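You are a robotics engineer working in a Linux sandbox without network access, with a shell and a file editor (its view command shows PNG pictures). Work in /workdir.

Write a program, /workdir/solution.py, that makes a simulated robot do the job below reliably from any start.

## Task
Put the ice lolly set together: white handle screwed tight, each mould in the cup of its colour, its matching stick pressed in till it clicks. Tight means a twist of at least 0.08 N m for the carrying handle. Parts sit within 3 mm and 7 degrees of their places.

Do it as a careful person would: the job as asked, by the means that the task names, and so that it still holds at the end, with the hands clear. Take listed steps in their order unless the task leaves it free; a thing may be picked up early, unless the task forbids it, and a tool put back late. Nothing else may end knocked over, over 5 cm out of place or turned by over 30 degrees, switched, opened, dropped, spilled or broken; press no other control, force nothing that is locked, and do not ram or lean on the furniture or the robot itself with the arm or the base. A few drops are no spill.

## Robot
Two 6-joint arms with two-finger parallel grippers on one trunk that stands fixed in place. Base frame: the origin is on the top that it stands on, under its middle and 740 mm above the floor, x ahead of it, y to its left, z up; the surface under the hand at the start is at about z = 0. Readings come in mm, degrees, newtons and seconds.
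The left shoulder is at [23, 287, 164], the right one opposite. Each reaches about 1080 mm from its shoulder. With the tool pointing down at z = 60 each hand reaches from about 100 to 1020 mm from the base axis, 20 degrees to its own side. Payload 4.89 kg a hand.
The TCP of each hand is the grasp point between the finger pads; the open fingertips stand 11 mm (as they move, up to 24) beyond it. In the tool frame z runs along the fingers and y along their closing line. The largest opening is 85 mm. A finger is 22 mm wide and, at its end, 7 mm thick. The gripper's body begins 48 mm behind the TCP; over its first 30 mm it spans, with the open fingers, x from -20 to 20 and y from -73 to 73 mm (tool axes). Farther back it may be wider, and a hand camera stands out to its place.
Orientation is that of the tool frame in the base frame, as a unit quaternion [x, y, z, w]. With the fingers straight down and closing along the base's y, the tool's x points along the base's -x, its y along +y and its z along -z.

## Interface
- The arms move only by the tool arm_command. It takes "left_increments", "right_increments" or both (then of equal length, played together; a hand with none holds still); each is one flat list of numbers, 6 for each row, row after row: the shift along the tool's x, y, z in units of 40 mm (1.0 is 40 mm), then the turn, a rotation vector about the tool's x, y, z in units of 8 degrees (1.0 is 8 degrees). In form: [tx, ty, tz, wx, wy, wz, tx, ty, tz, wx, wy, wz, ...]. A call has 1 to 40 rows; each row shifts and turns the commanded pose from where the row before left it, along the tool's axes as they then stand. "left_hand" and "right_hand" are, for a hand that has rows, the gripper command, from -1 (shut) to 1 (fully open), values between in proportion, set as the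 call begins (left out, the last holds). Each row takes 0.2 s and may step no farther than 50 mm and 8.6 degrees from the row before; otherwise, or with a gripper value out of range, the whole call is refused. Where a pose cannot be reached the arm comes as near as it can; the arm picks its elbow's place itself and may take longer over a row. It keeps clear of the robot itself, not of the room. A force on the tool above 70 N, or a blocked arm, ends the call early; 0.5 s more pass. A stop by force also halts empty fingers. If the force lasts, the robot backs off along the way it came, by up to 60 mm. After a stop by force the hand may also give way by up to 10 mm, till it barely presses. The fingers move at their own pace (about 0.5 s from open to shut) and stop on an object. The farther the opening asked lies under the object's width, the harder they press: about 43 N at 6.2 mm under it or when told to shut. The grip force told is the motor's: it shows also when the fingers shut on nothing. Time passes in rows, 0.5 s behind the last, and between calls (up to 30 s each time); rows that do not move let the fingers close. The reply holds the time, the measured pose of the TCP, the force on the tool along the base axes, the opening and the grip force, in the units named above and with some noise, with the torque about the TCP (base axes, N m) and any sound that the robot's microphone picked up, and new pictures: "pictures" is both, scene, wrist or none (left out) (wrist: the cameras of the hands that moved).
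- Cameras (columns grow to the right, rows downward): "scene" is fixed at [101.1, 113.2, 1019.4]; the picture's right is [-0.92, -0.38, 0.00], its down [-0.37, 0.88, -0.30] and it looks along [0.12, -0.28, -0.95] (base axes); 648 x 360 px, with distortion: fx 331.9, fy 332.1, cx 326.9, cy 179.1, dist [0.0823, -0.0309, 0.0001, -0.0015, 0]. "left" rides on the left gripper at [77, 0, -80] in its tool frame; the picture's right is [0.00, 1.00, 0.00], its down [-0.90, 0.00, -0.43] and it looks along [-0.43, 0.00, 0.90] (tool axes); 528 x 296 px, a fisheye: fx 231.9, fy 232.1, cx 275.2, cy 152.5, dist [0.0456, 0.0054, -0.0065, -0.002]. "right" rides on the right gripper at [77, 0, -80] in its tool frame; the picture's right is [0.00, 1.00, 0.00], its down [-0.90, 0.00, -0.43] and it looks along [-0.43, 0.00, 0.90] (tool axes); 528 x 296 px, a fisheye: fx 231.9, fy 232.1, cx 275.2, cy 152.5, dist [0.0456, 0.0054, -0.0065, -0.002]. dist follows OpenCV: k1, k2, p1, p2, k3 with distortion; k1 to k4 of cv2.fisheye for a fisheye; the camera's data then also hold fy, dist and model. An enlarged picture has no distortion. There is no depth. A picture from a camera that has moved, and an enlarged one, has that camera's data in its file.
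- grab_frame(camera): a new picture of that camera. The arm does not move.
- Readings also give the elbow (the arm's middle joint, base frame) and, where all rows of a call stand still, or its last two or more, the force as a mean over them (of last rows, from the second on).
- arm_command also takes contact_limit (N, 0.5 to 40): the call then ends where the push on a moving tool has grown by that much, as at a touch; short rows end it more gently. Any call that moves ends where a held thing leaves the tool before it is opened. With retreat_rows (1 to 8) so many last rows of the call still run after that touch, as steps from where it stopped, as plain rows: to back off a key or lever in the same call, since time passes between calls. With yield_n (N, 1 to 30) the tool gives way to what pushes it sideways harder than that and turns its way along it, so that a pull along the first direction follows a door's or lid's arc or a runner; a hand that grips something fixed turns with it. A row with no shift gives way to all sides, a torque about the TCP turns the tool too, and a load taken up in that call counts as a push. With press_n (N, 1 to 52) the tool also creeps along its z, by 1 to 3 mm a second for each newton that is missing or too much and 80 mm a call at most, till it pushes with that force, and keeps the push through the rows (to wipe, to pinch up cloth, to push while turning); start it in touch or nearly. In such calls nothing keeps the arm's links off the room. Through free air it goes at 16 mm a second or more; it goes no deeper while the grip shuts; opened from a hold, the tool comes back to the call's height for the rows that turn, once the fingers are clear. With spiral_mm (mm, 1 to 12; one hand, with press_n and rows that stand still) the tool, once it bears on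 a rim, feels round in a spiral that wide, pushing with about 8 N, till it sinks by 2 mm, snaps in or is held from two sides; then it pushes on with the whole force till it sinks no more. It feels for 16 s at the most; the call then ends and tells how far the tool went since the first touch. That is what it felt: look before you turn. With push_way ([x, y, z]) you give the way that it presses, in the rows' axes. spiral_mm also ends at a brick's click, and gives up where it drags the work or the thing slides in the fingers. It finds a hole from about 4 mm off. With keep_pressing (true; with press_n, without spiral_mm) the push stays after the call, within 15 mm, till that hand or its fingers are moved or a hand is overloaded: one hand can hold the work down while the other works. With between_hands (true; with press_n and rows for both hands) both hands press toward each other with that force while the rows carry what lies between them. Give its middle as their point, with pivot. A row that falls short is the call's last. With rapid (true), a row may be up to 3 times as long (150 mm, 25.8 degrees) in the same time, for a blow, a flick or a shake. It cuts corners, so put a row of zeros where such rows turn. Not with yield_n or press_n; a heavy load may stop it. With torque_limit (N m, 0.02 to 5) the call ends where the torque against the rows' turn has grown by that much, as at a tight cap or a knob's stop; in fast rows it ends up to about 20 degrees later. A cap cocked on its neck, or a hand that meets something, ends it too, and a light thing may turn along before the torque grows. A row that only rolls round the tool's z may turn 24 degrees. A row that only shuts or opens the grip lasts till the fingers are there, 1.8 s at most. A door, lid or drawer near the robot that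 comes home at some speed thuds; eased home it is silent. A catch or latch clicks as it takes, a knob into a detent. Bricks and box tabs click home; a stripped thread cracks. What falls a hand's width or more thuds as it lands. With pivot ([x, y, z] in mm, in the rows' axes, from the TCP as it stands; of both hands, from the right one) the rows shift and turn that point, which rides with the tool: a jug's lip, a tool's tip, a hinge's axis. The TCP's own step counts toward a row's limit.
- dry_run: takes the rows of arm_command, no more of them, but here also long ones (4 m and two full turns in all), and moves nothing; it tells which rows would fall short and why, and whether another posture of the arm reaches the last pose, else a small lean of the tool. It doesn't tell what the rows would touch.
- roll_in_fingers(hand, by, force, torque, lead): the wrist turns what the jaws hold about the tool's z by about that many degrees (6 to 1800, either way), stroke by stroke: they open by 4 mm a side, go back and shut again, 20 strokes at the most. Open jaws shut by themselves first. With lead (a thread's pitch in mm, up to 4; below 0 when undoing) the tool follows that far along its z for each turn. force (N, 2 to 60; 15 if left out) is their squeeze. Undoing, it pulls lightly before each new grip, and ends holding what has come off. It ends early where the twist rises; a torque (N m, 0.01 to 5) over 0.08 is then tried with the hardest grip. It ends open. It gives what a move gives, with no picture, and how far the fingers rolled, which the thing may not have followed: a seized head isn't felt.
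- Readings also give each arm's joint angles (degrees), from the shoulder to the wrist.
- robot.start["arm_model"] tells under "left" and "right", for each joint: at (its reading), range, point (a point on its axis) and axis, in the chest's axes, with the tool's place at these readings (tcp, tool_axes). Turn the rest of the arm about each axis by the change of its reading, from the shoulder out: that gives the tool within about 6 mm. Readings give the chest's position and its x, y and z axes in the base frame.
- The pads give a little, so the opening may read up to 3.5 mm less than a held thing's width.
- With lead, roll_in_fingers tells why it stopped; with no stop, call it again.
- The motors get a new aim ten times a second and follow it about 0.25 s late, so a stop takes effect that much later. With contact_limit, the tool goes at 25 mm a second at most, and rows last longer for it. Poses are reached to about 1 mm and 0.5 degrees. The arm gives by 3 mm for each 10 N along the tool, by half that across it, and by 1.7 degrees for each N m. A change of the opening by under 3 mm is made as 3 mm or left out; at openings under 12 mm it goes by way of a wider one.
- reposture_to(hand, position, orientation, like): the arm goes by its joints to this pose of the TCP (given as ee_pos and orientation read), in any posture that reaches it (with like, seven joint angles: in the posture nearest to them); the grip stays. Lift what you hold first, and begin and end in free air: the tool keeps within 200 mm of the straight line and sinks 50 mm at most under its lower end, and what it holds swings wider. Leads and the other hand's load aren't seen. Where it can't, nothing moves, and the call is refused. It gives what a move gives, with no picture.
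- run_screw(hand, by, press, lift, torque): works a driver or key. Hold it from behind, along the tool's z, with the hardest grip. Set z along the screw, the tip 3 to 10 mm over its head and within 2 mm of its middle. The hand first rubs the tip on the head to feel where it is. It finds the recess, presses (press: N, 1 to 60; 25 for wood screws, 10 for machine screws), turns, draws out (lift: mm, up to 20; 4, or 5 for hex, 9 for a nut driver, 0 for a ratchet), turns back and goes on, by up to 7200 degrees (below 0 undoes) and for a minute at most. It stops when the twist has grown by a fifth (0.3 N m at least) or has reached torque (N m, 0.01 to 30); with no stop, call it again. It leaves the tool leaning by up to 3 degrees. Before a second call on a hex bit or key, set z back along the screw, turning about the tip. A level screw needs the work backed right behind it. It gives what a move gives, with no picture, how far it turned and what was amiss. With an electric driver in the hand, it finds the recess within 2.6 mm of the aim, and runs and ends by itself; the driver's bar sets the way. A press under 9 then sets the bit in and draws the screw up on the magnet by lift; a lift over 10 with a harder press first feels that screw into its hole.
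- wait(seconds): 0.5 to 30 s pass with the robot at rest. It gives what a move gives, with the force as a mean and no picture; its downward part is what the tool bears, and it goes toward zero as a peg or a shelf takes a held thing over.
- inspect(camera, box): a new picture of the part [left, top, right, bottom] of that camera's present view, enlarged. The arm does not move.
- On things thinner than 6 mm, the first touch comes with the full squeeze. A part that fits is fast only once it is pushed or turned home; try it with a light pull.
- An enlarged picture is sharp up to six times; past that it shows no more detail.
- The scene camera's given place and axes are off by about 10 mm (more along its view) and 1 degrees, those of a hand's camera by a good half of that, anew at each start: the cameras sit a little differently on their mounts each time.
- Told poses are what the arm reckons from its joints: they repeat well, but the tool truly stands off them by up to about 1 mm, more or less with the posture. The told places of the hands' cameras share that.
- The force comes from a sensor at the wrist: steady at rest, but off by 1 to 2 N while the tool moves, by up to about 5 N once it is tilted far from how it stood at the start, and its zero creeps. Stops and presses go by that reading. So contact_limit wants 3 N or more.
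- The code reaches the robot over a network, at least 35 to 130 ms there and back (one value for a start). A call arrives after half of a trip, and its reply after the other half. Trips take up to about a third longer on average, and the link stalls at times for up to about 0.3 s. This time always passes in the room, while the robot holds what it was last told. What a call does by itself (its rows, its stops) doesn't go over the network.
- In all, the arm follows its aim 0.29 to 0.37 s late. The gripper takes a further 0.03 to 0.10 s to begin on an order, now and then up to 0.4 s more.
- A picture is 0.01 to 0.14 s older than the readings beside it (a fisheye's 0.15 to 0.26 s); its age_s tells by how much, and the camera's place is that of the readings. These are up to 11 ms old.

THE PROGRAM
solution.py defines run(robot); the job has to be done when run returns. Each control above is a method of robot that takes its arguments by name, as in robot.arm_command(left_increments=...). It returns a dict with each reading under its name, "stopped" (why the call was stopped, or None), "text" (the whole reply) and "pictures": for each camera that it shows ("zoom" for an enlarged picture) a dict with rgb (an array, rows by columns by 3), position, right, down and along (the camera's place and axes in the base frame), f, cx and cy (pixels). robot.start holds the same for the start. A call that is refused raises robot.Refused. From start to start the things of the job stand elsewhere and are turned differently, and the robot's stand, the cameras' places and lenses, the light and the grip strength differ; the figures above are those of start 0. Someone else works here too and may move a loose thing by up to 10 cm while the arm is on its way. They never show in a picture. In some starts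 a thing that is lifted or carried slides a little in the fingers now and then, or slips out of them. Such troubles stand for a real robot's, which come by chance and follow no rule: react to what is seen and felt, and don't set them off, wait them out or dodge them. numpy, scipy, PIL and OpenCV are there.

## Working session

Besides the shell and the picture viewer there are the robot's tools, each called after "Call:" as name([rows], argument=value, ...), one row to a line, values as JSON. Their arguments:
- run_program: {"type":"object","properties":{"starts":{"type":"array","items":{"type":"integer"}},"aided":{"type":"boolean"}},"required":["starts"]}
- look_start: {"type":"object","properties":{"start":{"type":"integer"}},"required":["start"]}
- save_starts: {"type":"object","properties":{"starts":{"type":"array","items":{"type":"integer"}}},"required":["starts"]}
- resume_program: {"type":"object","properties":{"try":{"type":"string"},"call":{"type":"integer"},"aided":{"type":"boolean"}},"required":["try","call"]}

Start 0 reads:
t: 0.0
left_ee_pos: [541.4, 147.1, 287.2]
left_orientation: [0.002, 1.0, 0.001, 0.001]
left_wrist_force: [0.0, 0.0, 0.0]
left_ft_torque: [0.0, 0.0, 0.0]
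left_width: 85.1
left_grip_force: 0.1
left_joint angles: [15.6, 6.6, 0.0, 91.8, 98.5, 90.1, 15.3]
left_elbow: [104.9, 399.9, 586.1]
right_ee_pos: [559.3, -380.7, 272.9]
right_orientation: [-0.001, 1.0, -0.001, 0.0]
right_wrist_force: [0.0, 0.0, 0.0]
right_ft_torque: [0.0, 0.0, 0.0]
right_width: 85.1
right_grip_force: 0.0
right_joint angles: [-11.0, -0.4, 0.0, 101.2, 100.9, 90.1, -11.0]
right_elbow: [58.9, -413.0, 588.9]
chest position: [-0.1, 0.1, 164.1]
chest axes: [[1.0, 0.0004, 0.0], [-0.0004, 1.0, 0.0], [0.0, 0.0, 1.0]]
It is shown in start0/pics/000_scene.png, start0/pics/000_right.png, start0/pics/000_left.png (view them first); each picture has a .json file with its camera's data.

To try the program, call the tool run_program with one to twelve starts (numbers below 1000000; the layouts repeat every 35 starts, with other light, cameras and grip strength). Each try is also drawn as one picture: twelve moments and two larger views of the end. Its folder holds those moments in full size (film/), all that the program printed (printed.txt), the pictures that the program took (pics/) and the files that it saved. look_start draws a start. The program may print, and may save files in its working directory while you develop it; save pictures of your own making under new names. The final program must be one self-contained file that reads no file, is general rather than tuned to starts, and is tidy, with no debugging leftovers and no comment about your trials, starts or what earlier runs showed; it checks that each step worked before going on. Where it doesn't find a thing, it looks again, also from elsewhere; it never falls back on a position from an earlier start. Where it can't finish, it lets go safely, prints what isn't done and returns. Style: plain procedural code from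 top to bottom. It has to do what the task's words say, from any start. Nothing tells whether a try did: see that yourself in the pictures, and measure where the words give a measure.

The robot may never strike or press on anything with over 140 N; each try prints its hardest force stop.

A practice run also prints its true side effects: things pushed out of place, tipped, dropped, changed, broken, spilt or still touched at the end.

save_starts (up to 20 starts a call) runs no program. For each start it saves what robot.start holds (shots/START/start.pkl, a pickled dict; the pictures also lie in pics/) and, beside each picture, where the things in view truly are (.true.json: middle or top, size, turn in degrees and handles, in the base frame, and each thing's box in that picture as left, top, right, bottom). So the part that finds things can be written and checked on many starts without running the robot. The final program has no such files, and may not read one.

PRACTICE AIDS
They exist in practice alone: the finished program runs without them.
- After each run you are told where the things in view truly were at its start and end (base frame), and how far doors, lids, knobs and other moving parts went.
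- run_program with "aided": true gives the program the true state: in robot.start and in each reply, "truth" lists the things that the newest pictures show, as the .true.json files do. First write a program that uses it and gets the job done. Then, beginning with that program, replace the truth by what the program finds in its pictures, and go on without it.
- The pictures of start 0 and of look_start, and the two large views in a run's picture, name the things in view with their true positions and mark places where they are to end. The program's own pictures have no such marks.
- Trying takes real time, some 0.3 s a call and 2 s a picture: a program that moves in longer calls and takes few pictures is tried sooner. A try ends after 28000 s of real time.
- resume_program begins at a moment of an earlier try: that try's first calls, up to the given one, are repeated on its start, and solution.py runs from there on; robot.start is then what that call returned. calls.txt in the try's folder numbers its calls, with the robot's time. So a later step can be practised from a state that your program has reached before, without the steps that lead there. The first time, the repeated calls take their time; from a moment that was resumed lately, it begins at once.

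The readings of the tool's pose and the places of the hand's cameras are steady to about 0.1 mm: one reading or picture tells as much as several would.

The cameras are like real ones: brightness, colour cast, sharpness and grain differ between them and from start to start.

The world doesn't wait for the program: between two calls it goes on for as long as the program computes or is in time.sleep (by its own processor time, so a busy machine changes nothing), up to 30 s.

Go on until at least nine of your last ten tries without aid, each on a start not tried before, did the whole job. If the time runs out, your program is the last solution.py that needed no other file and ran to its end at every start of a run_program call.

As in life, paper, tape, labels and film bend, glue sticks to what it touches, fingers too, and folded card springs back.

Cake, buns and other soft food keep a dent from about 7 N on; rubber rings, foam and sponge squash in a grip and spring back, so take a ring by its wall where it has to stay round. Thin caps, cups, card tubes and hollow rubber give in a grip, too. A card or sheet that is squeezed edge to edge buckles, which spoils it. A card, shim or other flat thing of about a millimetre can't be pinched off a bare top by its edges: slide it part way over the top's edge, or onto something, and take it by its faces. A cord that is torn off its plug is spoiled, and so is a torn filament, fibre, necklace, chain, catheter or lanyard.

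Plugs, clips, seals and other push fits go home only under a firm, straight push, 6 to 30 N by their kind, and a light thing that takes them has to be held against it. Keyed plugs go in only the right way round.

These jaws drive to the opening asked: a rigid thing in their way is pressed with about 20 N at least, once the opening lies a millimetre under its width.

```bash
cd /workdir; ls -laR . | head -50; for f in start0/pics/*.json; do echo $f; cat $f; echo; done; nproc; free -g; python3 -c "import cv2, scipy, numpy; print(cv2.__version__, scipy.__version__, numpy.__version__)"
```

```text
.:
total 16
drwxr-xr-x  4 agent agent 4096 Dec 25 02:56 .
drwxr-xr-x 22 root  root  4096 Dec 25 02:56 ..
drwxr-xr-x  2 agent agent 4096 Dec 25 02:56 pics
drwxr-xr-x  3 agent agent 4096 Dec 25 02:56 start0

./pics:
total 8
drwxr-xr-x 2 agent agent 4096 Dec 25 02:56 .
drwxr-xr-x 4 agent agent 4096 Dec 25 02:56 ..

./start0:
total 12
drwxr-xr-x 3 agent agent 4096 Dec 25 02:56 .
drwxr-xr-x 4 agent agent 4096 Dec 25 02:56 ..
drwxr-xr-x 2 agent agent 4096 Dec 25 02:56 pics

./start0/pics:
total 820
drwxr-xr-x 2 agent agent   4096 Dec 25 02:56 .
drwxr-xr-x 3 agent agent   4096 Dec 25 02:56 ..
-rw-r--r-- 1 agent agent    269 Jan  1  1970 000_left.json
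-rw-r--r-- 1 agent agent 256593 Jan  1  1970 000_left.png
-rw-r--r-- 1 agent agent    271 Jan  1  1970 000_right.json
-rw-r--r-- 1 agent agent 205504 Jan  1  1970 000_right.png
-rw-r--r-- 1 agent agent    276 Jan  1  1970 000_scene.json
-rw-r--r-- 1 agent agent 349498 Jan  1  1970 000_scene.png
start0/pics/000_left.json
{"position": [463.5, 147.4, 367.0], "right": [0.0045, 1.0, 0.0005], "down": [0.9017, -0.0043, 0.4323], "along": [0.4323, -0.0015, -0.9017], "f": 231.9, "cx": 275.2, "cy": 152.5, "fy": 232.1, "dist": [0.0456, 0.0054, -0.0065, -0.002], "model": "fisheye", "age_s": 0.227}
start0/pics/000_right.json
{"position": [482.3, -380.9, 353.5], "right": [-0.0015, 1.0, -0.0022], "down": [0.9024, 0.0023, 0.4309], "along": [0.4309, -0.0013, -0.9024], "f": 231.9, "cx": 275.2, "cy": 152.5, "fy": 232.1, "dist": [0.0456, 0.0054, -0.0065, -0.002], "model": "fisheye", "age_s": 0.196}
start0/pics/000_scene.json
{"position": [101.1, 113.2, 1019.4], "right": [-0.9232, -0.3844, 0.0], "down": [-0.3666, 0.8805, -0.3007], "along": [0.1156, -0.2776, -0.9537], "f": 331.9, "cx": 326.9, "cy": 179.1, "fy": 332.1, "dist": [0.0823, -0.0309, 0.0001, -0.0015, 0], "model": "radial", "age_s": 0.116}
2
               total        used        free      shared  buff/cache   available
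Mem:               3           0           3           0           0           3
Swap:              0           0           0
4.12.0 1.16.1 2.3.5
```

View /workdir/start0/pics/000_scene.png

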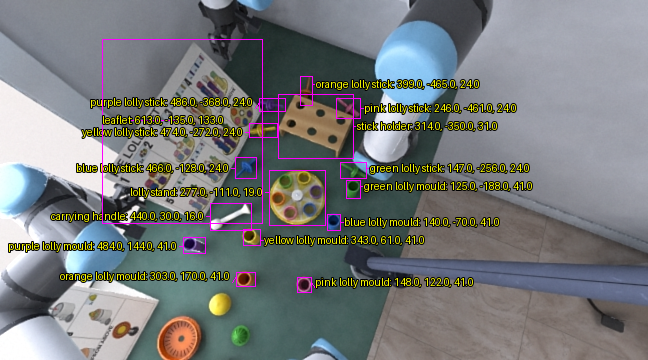

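View /workdir/start0/pics/000_right.png

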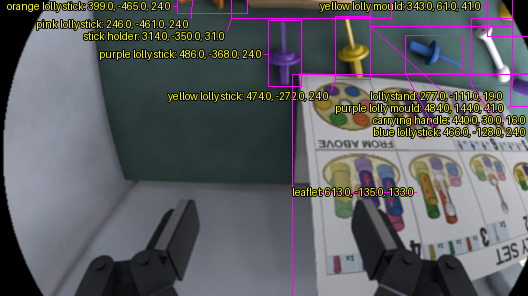

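View /workdir/start0/pics/000_left.png

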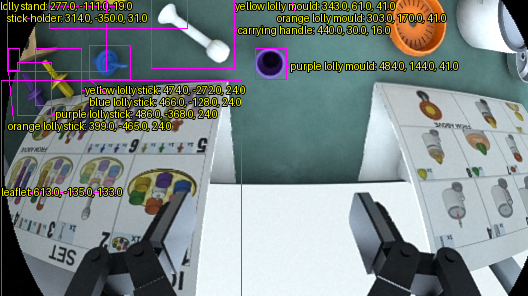

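Call:
save_starts(starts=[0,1,2,3,4,5,6,7,8,9,10,11,12,13,14,15,16,17,18,19])

```text
shots/0: start.pkl, pics/000_scene.true.json, pics/000_right.true.json, pics/000_left.true.json
shots/1: start.pkl, pics/000_scene.true.json, pics/000_right.true.json, pics/000_left.true.json
shots/2: start.pkl, pics/000_scene.true.json, pics/000_right.true.json, pics/000_left.true.json
shots/3: start.pkl, pics/000_scene.true.json, pics/000_right.true.json, pics/000_left.true.json
start 4: the simulator could not run this start; take another
shots/5: start.pkl, pics/000_scene.true.json, pics/000_right.true.json, pics/000_left.true.json
shots/6: start.pkl, pics/000_scene.true.json, pics/000_right.true.json, pics/000_left.true.json
shots/7: start.pkl, pics/000_scene.true.json, pics/000_right.true.json, pics/000_left.true.json
shots/8: start.pkl, pics/000_scene.true.json, pics/000_right.true.json, pics/000_left.true.json
shots/9: start.pkl, pics/000_scene.true.json, pics/000_right.true.json, pics/000_left.true.json
shots/10: start.pkl, pics/000_scene.true.json, pics/000_right.true.json, pics/000_left.true.json
shots/11: start.pkl, pics/000_scene.true.json, pics/000_right.true.json, pics/000_left.true.json
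shots/12: start.pkl, pics/000_scene.true.json, pics/000_right.true.json, pics/000_left.true.json
shots/13: start.pkl, pics/000_scene.true.json, pics/000_right.true.json, pics/000_left.true.json
shots/14: start.pkl, pics/000_scene.true.json, pics/000_right.true.json, pics/000_left.true.json
shots/15: start.pkl, pics/000_scene.true.json, pics/000_right.true.json, pics/000_left.true.json
shots/16: start.pkl, pics/000_scene.true.json, pics/000_right.true.json, pics/000_left.true.json
shots/17: start.pkl, pics/000_scene.true.json, pics/000_right.true.json, pics/000_left.true.json
shots/18: start.pkl, pics/000_scene.true.json, pics/000_right.true.json, pics/000_left.true.json
shots/19: start.pkl, pics/000_scene.true.json, pics/000_right.true.json, pics/000_left.true.json
```

Call:
look_start(start=1)

```text
t: 0.0
left_ee_pos: [603.8, 376.8, 320.0]
left_orientation: [0.0, 1.0, 0.0, 0.0]
left_wrist_force: [0.0, 0.0, 0.0]
left_ft_torque: [0.0, 0.0, 0.0]
left_width: 85.1
left_grip_force: 0.0
left_joint angles: [-9.7, 5.1, 0.0, 88.6, 93.7, 90.0, -9.7]
left_elbow: [97.9, 419.1, 587.1]
right_ee_pos: [593.1, -204.0, 302.5]
right_orientation: [0.0, 1.0, 0.001, 0.0]
right_wrist_force: [0.0, 0.0, 0.0]
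right_ft_torque: [0.0, 0.0, 0.0]
right_width: 85.1
right_grip_force: 0.1
right_joint angles: [8.6, 9.4, 0.0, 86.3, 95.7, 89.9, 8.6]
right_elbow: [127.0, -403.2, 583.1]
chest position: [-0.1, 0.2, 164.0]
chest axes: [[1.0, 0.0, 0.0], [0.0, 1.0, 0.0], [0.0, 0.0, 1.0]]
pictures: runs/002_start1/pics/000_scene.png, runs/002_start1/pics/000_right.png, runs/002_start1/pics/000_left.png
```

```bash
cd /workdir; ls -R shots/0; python3 - <<'E'
import json,pickle
for t in json.load(open('shots/0/pics/000_scene.true.json')).items() if isinstance(json.load(open('shots/0/pics/000_scene.true.json')),dict) else json.load(open('shots/0/pics/000_scene.true.json')): print(t)
s=pickle.load(open('shots/0/start.pkl','rb'))
for k,v in s.items():
    if k=='pictures':
        for c,p in v.items(): print(c,{a:(b if a!='rgb' else b.shape) for a,b in p.items()})
    else: print(k,v)
E
```

```text
shots/0:
pics
start.pkl

shots/0/pics:
000_left.json
000_left.png
000_left.true.json
000_right.json
000_right.png
000_right.true.json
000_scene.json
000_scene.png
000_scene.true.json
('time_s', 0.0)
('things', [{'name': 'lolly stand', 'centre': [277.0, -111.0, 19.0], 'size': [176.0, 176.0, 38.0], 'yaw': -87.0, 'tilt': 0, 'foot_top_z': [0.0, 38.0], 'box': [269, 170, 325, 225]}, {'name': 'yellow lolly mould', 'centre': [343.0, 61.0, 41.0], 'size': [37.0, 37.0, 82.0], 'yaw': -66.0, 'tilt': 0, 'foot_top_z': [0.0, 82.0], 'box': [243, 229, 260, 245]}, {'name': 'green lolly mould', 'centre': [125.0, -188.0, 41.0], 'size': [37.0, 37.0, 82.0], 'yaw': -98.0, 'tilt': 0, 'foot_top_z': [0.0, 82.0], 'box': [346, 180, 360, 198]}, {'name': 'orange lolly mould', 'centre': [303.0, 170.0, 41.0], 'size': [37.0, 37.0, 82.0], 'yaw': 74.0, 'tilt': 0, 'foot_top_z': [0.0, 82.0], 'box': [236, 272, 255, 286]}, {'name': 'pink lolly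 mould', 'centre': [148.0, 122.0, 41.0], 'size': [37.0, 37.0, 82.0], 'yaw': 82.0, 'tilt': 0, 'foot_top_z': [0.0, 82.0], 'box': [297, 277, 311, 292]}, {'name': 'blue lolly mould', 'centre': [140.0, -70.0, 41.0], 'size': [37.0, 37.0, 82.0], 'yaw': -138.0, 'tilt': 0, 'foot_top_z': [0.0, 82.0], 'box': [327, 214, 340, 230]}, {'name': 'purple lolly mould', 'centre': [484.0, 144.0, 41.0], 'size': [37.0, 37.0, 82.0], 'yaw': -77.0, 'tilt': 0, 'foot_top_z': [0.0, 82.0], 'box': [183, 237, 205, 253]}, {'name': 'carrying handle', 'centre': [440.0, 30.0, 16.0], 'size': [34.0, 34.0, 120.0], 'yaw': 50.0, 'tilt': 91, 'foot_top_z': [-2.0, 34.0], 'box': [210, 203, 251, 230]}, {'name': 'yellow lolly stick', 'centre': [474.0, -272.0, 24.0], 'size': [44.0, 44.0, 94.0], 'yaw': 23.0, 'tilt': 109, 'foot_top_z': [-12.0, 59.0], 'box': [249, 123, 277, 137]}, {'name': 'green lolly stick', 'centre': [147.0, -256.0, 24.0], 'size': [44.0, 44.0, 94.0], 'yaw': 178.0, 'tilt': 109, 'foot_top_z': [-12.0, 59.0], 'box': [340, 162, 366, 178]}, {'name': 'orange lolly stick', 'centre': [399.0, -465.0, 24.0], 'size': [44.0, 44.0, 94.0], 'yaw': 100.0, 'tilt': 109, 'foot_top_z': [-12.0, 59.0], 'box': [300, 76, 312, 105]}, {'name': 'pink lolly stick', 'centre': [246.0, -461.0, 24.0], 'size': [44.0, 44.0, 94.0], 'yaw': 168.0, 'tilt': 109, 'foot_top_z': [-12.0, 59.0], 'box': [336, 98, 360, 118]}, {'name': 'blue lolly stick', 'centre': [466.0, -128.0, 24.0], 'size': [44.0, 44.0, 94.0], 'yaw': -102.0, 'tilt': 109, 'foot_top_z': [-12.0, 59.0], 'box': [235, 157, 256, 178]}, {'name': 'purple lolly stick', 'centre': [486.0, -368.0, 24.0], 'size': [44.0, 44.0, 94.0], 'yaw': 2.0, 'tilt': 109, 'foot_top_z': [-12.0, 59.0], 'box': [259, 98, 285, 111]}, {'name': 'leaflet', 'centre': [613.0, -135.0, 133.0], 'size': [420.0, 193.0,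 265.0], 'yaw': -90.0, 'tilt': 0, 'foot_top_z': [0.0, 265.0], 'box': [102, 39, 262, 223]}, {'name': 'stick holder', 'centre': [314.0, -350.0, 31.0], 'size': [132.0, 208.0, 62.0], 'yaw': -90.0, 'tilt': 0, 'foot_top_z': [0.0, 62.0], 'box': [278, 94, 353, 158]}])
stopped None
text t: 0.0
left_ee_pos: [541.4, 147.1, 287.2]
left_orientation: [0.002, 1.0, 0.001, 0.001]
left_wrist_force: [0.0, 0.0, 0.0]
left_ft_torque: [0.0, 0.0, 0.0]
left_width: 85.1
left_grip_force: 0.1
left_joint angles: [15.6, 6.6, 0.0, 91.8, 98.5, 90.1, 15.3]
left_elbow: [104.9, 399.9, 586.1]
right_ee_pos: [559.3, -380.7, 272.9]
right_orientation: [-0.001, 1.0, -0.001, 0.0]
right_wrist_force: [0.0, 0.0, 0.0]
right_ft_torque: [0.0, 0.0, 0.0]
right_width: 85.1
right_grip_force: 0.0
right_joint angles: [-11.0, -0.4, 0.0, 101.2, 100.9, 90.1, -11.0]
right_elbow: [58.9, -413.0, 588.9]
chest position: [-0.1, 0.1, 164.1]
chest axes: [[1.0, 0.0004, 0.0], [-0.0004, 1.0, 0.0], [0.0, 0.0, 1.0]]
t 0.0
left_ee_pos [541.4, 147.1, 287.2]
left_orientation [0.002, 1.0, 0.001, 0.001]
left_wrist_force [0.0, 0.0, 0.0]
left_ft_torque [0.0, 0.0, 0.0]
left_width 85.1
left_grip_force 0.1
left_joint angles [15.6, 6.6, 0.0, 91.8, 98.5, 90.1, 15.3]
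left_elbow [104.9, 399.9, 586.1]
right_ee_pos [559.3, -380.7, 272.9]
right_orientation [-0.001, 1.0, -0.001, 0.0]
right_wrist_force [0.0, 0.0, 0.0]
right_ft_torque [0.0, 0.0, 0.0]
right_width 85.1
right_grip_force 0.0
right_joint angles [-11.0, -0.4, 0.0, 101.2, 100.9, 90.1, -11.0]
right_elbow [58.9, -413.0, 588.9]
chest position [-0.1, 0.1, 164.1]
chest axes [[1.0, 0.0004, 0.0], [-0.0004, 1.0, 0.0], [0.0, 0.0, 1.0]]
scene {'position': array([ 101.1,  113.2, 1019.4]), 'right': array([-0.9232, -0.3844,  0.    ]), 'down': array([-0.3666,  0.8805, -0.3007]), 'along': array([ 0.1156, -0.2776, -0.9537]), 'f': 331.9, 'cx': 326.9, 'cy': 179.1, 'fy': 332.1, 'dist': array([ 0.0823, -0.0309,  0.0001, -0.0015,  0.    ]), 'model': 'radial', 'age_s': 0.116, 'rgb': (360, 648, 3)}
right {'position': array([ 482.3, -380.9,  353.5]), 'right': array([-0.0015,  1.    , -0.0022]), 'down': array([0.9024, 0.0023, 0.4309]), 'along': array([ 0.4309, -0.0013, -0.9024]), 'f': 231.9, 'cx': 275.2, 'cy': 152.5, 'fy': 232.1, 'dist': array([ 0.0456,  0.0054, -0.0065, -0.002 ]), 'model': 'fisheye', 'age_s': 0.196, 'rgb': (296, 528, 3)}
left {'position': array([463.5, 147.4, 367. ]), 'right': array([4.5e-03, 1.0e+00, 5.0e-04]), 'down': array([ 0.9017, -0.0043,  0.4323]), 'along': array([ 0.4323, -0.0015, -0.9017]), 'f': 231.9, 'cx': 275.2, 'cy': 152.5, 'fy': 232.1, 'dist': array([ 0.0456,  0.0054, -0.0065, -0.002 ]), 'model': 'fisheye', 'age_s': 0.227, 'rgb': (296, 528, 3)}
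arm_model {'left': {'at': [15.59, 6.57, 0.0, 91.8, 98.49, 90.09, 15.28], 'range': [[-170.0, 170.0], [-95.0, 112.0], [0.0, 0.0], [2.0, 164.0], [-66.0, 273.0], [-170.0, 170.0], [-175.0, 175.0]], 'point': [[60.0, 420.0, 0.0], [22.9, 287.1, 0.0], [22.9, 287.1, 0.0], [105.0, 400.2, 422.2], [478.5, 295.9, 365.2], [444.4, 173.6, 365.2], [540.9, 146.8, 265.4]], 'axis': [[0.0, 0.0, -1.0], [0.2688, 0.9632, 0.0], [0.0, 0.0, 0.0], [0.2688, 0.9632, 0.0], [-0.2688, -0.9632, 0.0], [0.9632, -0.2688, 0.0021], [-0.0024, -0.001, 1.0]], 'slides': [False, False, False, False, False, False, False], 'tcp': [541.3, 147.0, 123.3], 'tool_axes': [[-1.0, 0.0055, -0.0024], [0.0055, 1.0, 0.001], [0.0024, 0.001, -1.0]]}, 'right': {'at': [-11.01, -0.35, 0.0, 101.25, 100.94, 90.1, -11.04], 'range': [[-170.0, 170.0], [-95.0, 112.0], [0.0, 0.0], [2.0, 164.0], [-66.0, 273.0], [-170.0, 170.0], [-175.0, 175.0]], 'point': [[60.0, -420.0, 0.0], [86.3, -284.5, 0.0], [86.3, -284.5, 0.0], [58.8, -412.6, 425.0], [436.6, -486.1, 351.0], [460.9, -361.5, 350.9], [559.1, -380.7, 251.0]], 'axis': [[0.0, 0.0, 1.0], [0.1909, 0.9816, 0.0], [0.0, 0.0, 0.0], [0.1909, 0.9816, 0.0], [-0.1909, -0.9816, 0.0], [-0.9816, 0.1909, -0.0008], [0.0004, -0.0019, -1.0]], 'slides': [False, False, False, False, False, False, False], 'tcp': [559.1, -381.0, 109.0], 'tool_axes': [[-1.0, -0.0006, -0.0004], [-0.0006, 1.0, -0.0019], [0.0004, -0.0019, -1.0]]}}
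```

View /workdir/runs/002_start1/pics/000_scene.png

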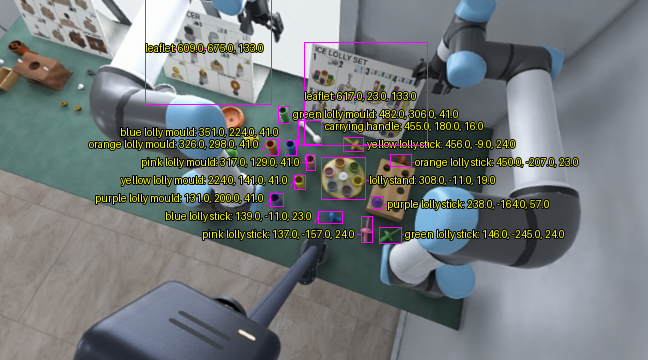

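Call:
save_starts(starts=[20,21,22,23,24,25,26,27,28,29,30,31,32,33,34,39])

```text
shots/20: start.pkl, pics/000_scene.true.json, pics/000_right.true.json, pics/000_left.true.json
shots/21: start.pkl, pics/000_scene.true.json, pics/000_right.true.json, pics/000_left.true.json
shots/22: start.pkl, pics/000_scene.true.json, pics/000_right.true.json, pics/000_left.true.json
shots/23: start.pkl, pics/000_scene.true.json, pics/000_right.true.json, pics/000_left.true.json
shots/24: start.pkl, pics/000_scene.true.json, pics/000_right.true.json, pics/000_left.true.json
shots/25: start.pkl, pics/000_scene.true.json, pics/000_right.true.json, pics/000_left.true.json
shots/26: start.pkl, pics/000_scene.true.json, pics/000_right.true.json, pics/000_left.true.json
shots/27: start.pkl, pics/000_scene.true.json, pics/000_right.true.json, pics/000_left.true.json
shots/28: start.pkl, pics/000_scene.true.json, pics/000_right.true.json, pics/000_left.true.json
shots/29: start.pkl, pics/000_scene.true.json, pics/000_right.true.json, pics/000_left.true.json
shots/30: start.pkl, pics/000_scene.true.json, pics/000_right.true.json, pics/000_left.true.json
shots/31: start.pkl, pics/000_scene.true.json, pics/000_right.true.json, pics/000_left.true.json
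shots/32: start.pkl, pics/000_scene.true.json, pics/000_right.true.json, pics/000_left.true.json
shots/33: start.pkl, pics/000_scene.true.json, pics/000_right.true.json, pics/000_left.true.json
shots/34: start.pkl, pics/000_scene.true.json, pics/000_right.true.json, pics/000_left.true.json
shots/39: start.pkl, pics/000_scene.true.json, pics/000_right.true.json, pics/000_left.true.json
```

```bash
cd /workdir; python3 - <<'E'
import json,pickle,glob,os
import numpy as np
for s in sorted(int(x) for x in os.listdir('shots')):
    if not os.path.exists(f'shots/{s}/start.pkl'): continue
    st=pickle.load(open(f'shots/{s}/start.pkl','rb'))
    T={}
    for c in ['scene','left','right']:
        for t in json.load(open(f'shots/{s}/pics/000_{c}.true.json'))['things']:
            T[(t['name'],tuple(t['centre']))]=t
    p=st['pictures']['scene']
    print('==',s,'cam',p['position'],p['along'],p['f'],'L',st['left_ee_pos'],'R',st['right_ee_pos'],'chest',st['chest position'])
    if s<4:
      for k,t in sorted(T.items()): print('   ',t['name'],t['centre'],t['size'],t['yaw'],t['tilt'])
E
```

```text
== 0 cam [ 101.1  113.2 1019.4] [ 0.1156 -0.2776 -0.9537] 331.9 L [541.4, 147.1, 287.2] R [559.3, -380.7, 272.9] chest [-0.1, 0.1, 164.1]
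    blue lolly mould [140.0, -70.0, 41.0] [37.0, 37.0, 82.0] -138.0 0
    blue lolly stick [466.0, -128.0, 24.0] [44.0, 44.0, 94.0] -102.0 109
    carrying handle [440.0, 30.0, 16.0] [34.0, 34.0, 120.0] 50.0 91
    green lolly mould [125.0, -188.0, 41.0] [37.0, 37.0, 82.0] -98.0 0
    green lolly stick [147.0, -256.0, 24.0] [44.0, 44.0, 94.0] 178.0 109
    leaflet [613.0, -135.0, 133.0] [420.0, 193.0, 265.0] -90.0 0
    lolly stand [277.0, -111.0, 19.0] [176.0, 176.0, 38.0] -87.0 0
    orange lolly mould [303.0, 170.0, 41.0] [37.0, 37.0, 82.0] 74.0 0
    orange lolly stick [399.0, -465.0, 24.0] [44.0, 44.0, 94.0] 100.0 109
    pink lolly mould [148.0, 122.0, 41.0] [37.0, 37.0, 82.0] 82.0 0
    pink lolly stick [246.0, -461.0, 24.0] [44.0, 44.0, 94.0] 168.0 109
    purple lolly mould [484.0, 144.0, 41.0] [37.0, 37.0, 82.0] -77.0 0
    purple lolly stick [486.0, -368.0, 24.0] [44.0, 44.0, 94.0] 2.0 109
    stick holder [314.0, -350.0, 31.0] [132.0, 208.0, 62.0] -90.0 0
    yellow lolly mould [343.0, 61.0, 41.0] [37.0, 37.0, 82.0] -66.0 0
    yellow lolly stick [474.0, -272.0, 24.0] [44.0, 44.0, 94.0] 23.0 109
== 1 cam [ -34.9  -68.9 1084.8] [ 0.2931  0.1014 -0.9507] 278.4 L [603.8, 376.8, 320.0] R [593.1, -204.0, 302.5] chest [-0.1, 0.2, 164.0]
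    blue lolly mould [351.0, 224.0, 41.0] [37.0, 37.0, 82.0] -103.0 0
    blue lolly stick [139.0, -11.0, 23.0] [44.0, 44.0, 94.0] -120.0 107
    carrying handle [455.0, 180.0, 16.0] [34.0, 34.0, 120.0] -121.0 91
    green lolly mould [482.0, 306.0, 41.0] [37.0, 37.0, 82.0] 98.0 0
    green lolly stick [146.0, -245.0, 24.0] [44.0, 44.0, 94.0] 140.0 109
    leaflet [609.0, 675.0, 133.0] [420.0, 193.0, 265.0] -90.0 0
    leaflet [617.0, 23.0, 133.0] [420.0, 193.0, 265.0] -91.0 0
    lolly stand [308.0, -11.0, 19.0] [176.0, 176.0, 38.0] -89.0 0
    orange lolly mould [326.0, 298.0, 41.0] [37.0, 37.0, 82.0] 159.0 0
    orange lolly stick [450.0, -207.0, 23.0] [44.0, 44.0, 94.0] -132.0 107
    pink lolly mould [317.0, 129.0, 41.0] [37.0, 37.0, 82.0] 123.0 0
    pink lolly stick [137.0, -157.0, 24.0] [44.0, 44.0, 94.0] -170.0 109
    purple lolly mould [131.0, 200.0, 41.0] [37.0, 37.0, 82.0] -159.0 0
    purple lolly stick [238.0, -164.0, 57.0] [44.0, 44.0, 94.0] -90.0 0
    yellow lolly mould [224.0, 141.0, 41.0] [37.0, 37.0, 82.0] 49.0 0
    yellow lolly stick [456.0, -9.0, 24.0] [44.0, 44.0, 94.0] -101.0 109
== 2 cam [ -73.4 -121.6  977.3] [ 0.3865  0.105  -0.9163] 421.2 L [552.3, 98.9, 243.9] R [478.2, -293.1, 309.8] chest [0.0, 0.2, 163.9]
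    blue lolly mould [182.0, 301.0, 41.0] [37.0, 37.0, 82.0] 122.0 0
    blue lolly stick [84.0, -207.0, 23.0] [44.0, 44.0, 94.0] 80.0 107
    carrying handle [303.0, 176.0, 16.0] [34.0, 34.0, 120.0] 34.0 91
    green lolly mould [367.0, 307.0, 41.0] [37.0, 37.0, 82.0] 135.0 0
    green lolly stick [231.0, -328.0, 24.0] [44.0, 44.0, 94.0] -77.0 109
    leaflet [559.0, 15.0, 133.0] [420.0, 193.0, 265.0] -90.0 0
    lolly stand [240.0, 0.0, 19.0] [176.0, 176.0, 38.0] -97.0 0
    orange lolly mould [95.0, 74.0, 41.0] [37.0, 37.0, 82.0] -55.0 0
    orange lolly stick [328.0, -318.0, 24.0] [44.0, 44.0, 94.0] 99.0 109
    pink lolly mould [251.0, 240.0, 41.0] [37.0, 37.0, 82.0] -88.0 0
    pink lolly stick [420.0, -176.0, 21.0] [44.0, 44.0, 94.0] 108.0 88
    purple lolly mould [386.0, 189.0, 41.0] [37.0, 37.0, 82.0] 67.0 0
    purple lolly stick [418.0, -29.0, 23.0] [44.0, 44.0, 94.0] 105.0 107
    stick holder [260.0, -200.0, 31.0] [132.0, 208.0, 62.0] -90.0 0
    yellow lolly mould [168.0, 181.0, 41.0] [37.0, 37.0, 82.0] -137.0 0
    yellow lolly stick [332.0, -164.0, 57.0] [44.0, 44.0, 94.0] -90.0 0
== 3 cam [  76.8  127.2 1106.3] [ 0.24   -0.061  -0.9689] 236.9 L [524.4, 199.3, 333.3] R [474.7, -298.9, 258.9] chest [-0.1, -0.1, 164.0]
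    blue lolly mould [423.0, 47.0, 41.0] [37.0, 37.0, 82.0] 86.0 0
    blue lolly stick [213.0, -344.0, 24.0] [44.0, 44.0, 94.0] -64.0 109
    carrying handle [409.0, 203.0, 16.0] [34.0, 34.0, 120.0] -70.0 91
    green lolly mould [230.0, 353.0, 41.0] [37.0, 37.0, 82.0] 45.0 0
    green lolly stick [149.0, -29.0, 23.0] [44.0, 44.0, 94.0] 108.0 107
    leaflet [614.0, 18.0, 133.0] [420.0, 193.0, 265.0] -90.0 0
    lolly stand [300.0, 15.0, 19.0] [176.0, 176.0, 38.0] -90.0 0
    orange lolly mould [89.0, 192.0, 41.0] [37.0, 37.0, 82.0] 29.0 0
    orange lolly stick [165.0, 74.0, 24.0] [44.0, 44.0, 94.0] 55.0 109
    pink lolly mould [320.0, 187.0, 41.0] [37.0, 37.0, 82.0] 113.0 0
    pink lolly stick [471.0, -300.0, 24.0] [44.0, 44.0, 94.0] -49.0 109
    purple lolly mould [427.0, -49.0, 41.0] [37.0, 37.0, 82.0] 108.0 0
    purple lolly stick [149.0, -148.0, 23.0] [44.0, 44.0, 94.0] -83.0 107
    stick holder [310.0, -200.0, 31.0] [132.0, 208.0, 62.0] -90.0 0
    yellow lolly mould [233.0, 202.0, 41.0] [37.0, 37.0, 82.0] -41.0 0
    yellow lolly stick [457.0, -166.0, 24.0] [44.0, 44.0, 94.0] -75.0 109
== 5 cam [  55.7  -62.5 1111.8] [ 0.2795  0.1475 -0.9488] 368.5 L [671.4, 273.5, 239.3] R [568.4, -202.9, 329.2] chest [-0.2, -0.0, 163.8]
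== 6 cam [  35.9  -40.  1098.4] [ 0.3007  0.14   -0.9434] 341.3 L [604.6, 448.1, 282.8] R [544.7, -133.1, 291.0] chest [-0.0, -0.1, 164.0]
== 7 cam [ -30.7   98.9 1033.4] [ 0.2736 -0.1417 -0.9513] 263.6 L [532.8, 176.7, 253.3] R [557.6, -314.8, 329.4] chest [0.1, 0.1, 164.0]
== 8 cam [ -19.2  -97.3 1078.3] [ 0.3552  0.1815 -0.917 ] 361.8 L [620.0, 263.5, 329.7] R [594.9, -266.0, 266.8] chest [0.1, -0.1, 164.2]
== 9 cam [ -38.3  -10.7 1148.6] [ 0.3236  0.0201 -0.946 ] 347.1 L [655.6, 422.3, 314.3] R [522.4, -205.4, 246.7] chest [-0.1, 0.0, 163.9]
== 10 cam [ 65.8 788.8 452.7] [ 0.1619 -0.9144 -0.3711] 475.3 L [551.0, 105.2, 312.9] R [543.6, -338.0, 244.6] chest [-0.2, -0.1, 164.1]
== 11 cam [  79.   -44.7 1104.1] [ 0.1689 -0.0172 -0.9855] 446.7 L [474.4, 8.4, 289.6] R [453.4, -330.0, 325.9] chest [-0.2, -0.2, 164.0]
== 12 cam [ -10.5   44.9 1070.8] [ 0.2475 -0.0226 -0.9686] 278.1 L [574.8, 182.6, 343.7] R [635.4, -284.4, 280.1] chest [0.0, 0.1, 164.1]
== 13 cam [-196.2 1163.6  717.8] [ 0.4021 -0.8055 -0.4353] 475.3 L [683.1, 413.7, 279.1] R [623.3, -161.0, 247.9] chest [-0.0, -0.1, 164.2]
== 14 cam [  98.8  -64.  1015.2] [ 0.1574 -0.0238 -0.9872] 334.8 L [550.4, 108.3, 288.8] R [511.4, -230.3, 311.2] chest [0.1, -0.1, 164.0]
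== 15 cam [  19.    79.5 1041.5] [ 0.2301 -0.1689 -0.9584] 347.1 L [533.9, 172.3, 283.1] R [498.3, -258.7, 303.3] chest [0.1, 0.0, 164.0]
== 16 cam [  52.2  -75.9 1122.6] [ 0.1833  0.0805 -0.9797] 356.1 L [530.1, 184.2, 251.4] R [504.1, -246.2, 302.4] chest [0.2, -0.1, 163.9]
== 17 cam [  14.3  -34.6 1100.7] [ 0.2394 -0.0285 -0.9705] 305.3 L [552.4, 280.8, 337.6] R [627.9, -322.4, 291.3] chest [0.1, 0.1, 164.1]
== 18 cam [-89.9 -28.4 835.8] [ 0.4779 -0.1933 -0.8569] 235.3 L [541.9, 146.9, 335.6] R [664.2, -432.3, 247.0] chest [-0.2, 0.1, 164.0]
== 19 cam [-74.3  41.  998.1] [ 0.3206 -0.0584 -0.9454] 340.8 L [519.0, 213.4, 257.8] R [530.4, -316.8, 246.8] chest [0.0, 0.0, 164.0]
== 20 cam [  58.8  136.  1075.9] [ 0.2312 -0.2475 -0.9409] 338.3 L [525.8, 197.8, 269.5] R [648.9, -333.8, 251.1] chest [-0.1, -0.1, 163.9]
== 21 cam [  29.6  -37.3 1031.8] [ 0.2234  0.0182 -0.9746] 310.1 L [507.7, 239.8, 316.8] R [566.2, -200.8, 344.4] chest [-0.0, 0.0, 163.8]
== 22 cam [ 44.7 650.4 466.9] [ 0.2247 -0.8923 -0.3916] 474.4 L [474.6, -7.8, 257.6] R [349.0, -440.1, 336.6] chest [0.1, -0.1, 164.0]
== 23 cam [  30.6 -146.2 1013.9] [ 0.3005  0.087  -0.9498] 369.2 L [543.0, 144.2, 291.2] R [493.1, -268.8, 341.5] chest [-0.1, -0.1, 163.9]
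== 24 cam [  44.4  -92.2 1035.8] [ 0.1725  0.0092 -0.985 ] 276.5 L [553.4, 91.1, 306.1] R [394.0, -399.3, 284.8] chest [-0.0, 0.0, 164.0]
== 25 cam [ 59.  112.7 999.2] [ 0.2315 -0.1865 -0.9548] 354.4 L [540.2, 152.3, 334.7] R [498.9, -256.6, 283.0] chest [0.0, 0.1, 164.2]
== 26 cam [-725.4 2247.7 1193.4] [ 0.3605 -0.8459 -0.3929] 475.3 L [641.4, 85.8, 278.6] R [569.2, -325.7, 282.7] chest [-0.0, -0.1, 164.0]
== 27 cam [ 60.1 797.9 505.7] [ 0.2206 -0.871  -0.439 ] 475.3 L [581.1, 166.8, 239.6] R [679.3, -330.8, 259.1] chest [-0.2, -0.0, 163.9]
== 28 cam [108.5 795.6 513. ] [ 0.2716 -0.8382 -0.473 ] 436.2 L [527.4, 190.5, 278.2] R [531.5, -319.5, 265.4] chest [-0.1, 0.0, 163.9]
== 29 cam [ -49.7  -78.6 1069.8] [ 0.3659  0.0774 -0.9274] 445.1 L [544.3, 136.1, 299.9] R [483.9, -283.5, 332.5] chest [-0.0, 0.0, 164.0]
== 30 cam [  46.9    1.5 1076.8] [ 0.2023 -0.0375 -0.9786] 312.5 L [560.0, 27.0, 336.0] R [515.6, -371.8, 332.0] chest [0.0, 0.1, 164.0]
== 31 cam [ 70.9 829.  334.2] [ 0.3201 -0.918  -0.2341] 475.3 L [550.2, 109.1, 280.2] R [595.0, -376.7, 347.2] chest [-0.1, -0.0, 163.8]
== 32 cam [  15.4  -44.5 1063.6] [ 0.2659  0.0741 -0.9612] 395.3 L [499.0, 336.0, 270.2] R [550.9, -106.8, 287.2] chest [-0.0, -0.1, 163.9]
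== 33 cam [105.7 758.3 394. ] [ 0.0662 -0.9514 -0.3007] 475.3 L [560.8, -19.0, 324.9] R [388.7, -404.2, 302.2] chest [0.1, -0.0, 164.1]
== 34 cam [ 44.  791.9 498.2] [ 0.288  -0.8672 -0.4062] 475.3 L [617.2, 266.3, 242.4] R [628.4, -350.0, 306.6] chest [-0.1, 0.0, 164.0]
== 39 cam [ -31.1 -154.2 1061.7] [ 0.3475  0.1491 -0.9257] 314.7 L [624.1, 324.3, 299.2] R [538.8, -156.1, 329.8] chest [-0.1, 0.1, 164.0]
```

```bash
cd /workdir; mkdir -p v; cat > lib0.py <<'E'
import json,pickle,os
import numpy as np, cv2
def starts(): return sorted(int(x) for x in os.listdir('/workdir/shots') if os.path.exists(f'/workdir/shots/{x}/start.pkl'))
def load(s): return pickle.load(open(f'/workdir/shots/{s}/start.pkl','rb'))
def truth(s):
    T={}
    for c in ['scene','left','right']:
        for t in json.load(open(f'/workdir/shots/{s}/pics/000_{c}.true.json'))['things']:
            T[(t['name'],tuple(t['centre']))]=t
    return list(T.values())
E
python3 - <<'E'
from lib0 import *
S=starts()
for k in range(0,len(S),12):
    ims=[]
    for s in S[k:k+12]:
        im=load(s)['pictures']['scene']['rgb'][:,:,::-1].copy()
        im=cv2.resize(im,(648,360))
        cv2.putText(im,str(s),(5,25),0,0.9,(0,0,255),2)
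        ims.append(im)
    while len(ims)<12: ims.append(np.zeros_like(ims[0]))
    cv2.imwrite(f'v/all{k//12}.png',np.vstack([np.hstack(ims[i*3:i*3+3]) for i in range(4)]))
E
```

```text
(no output)
```

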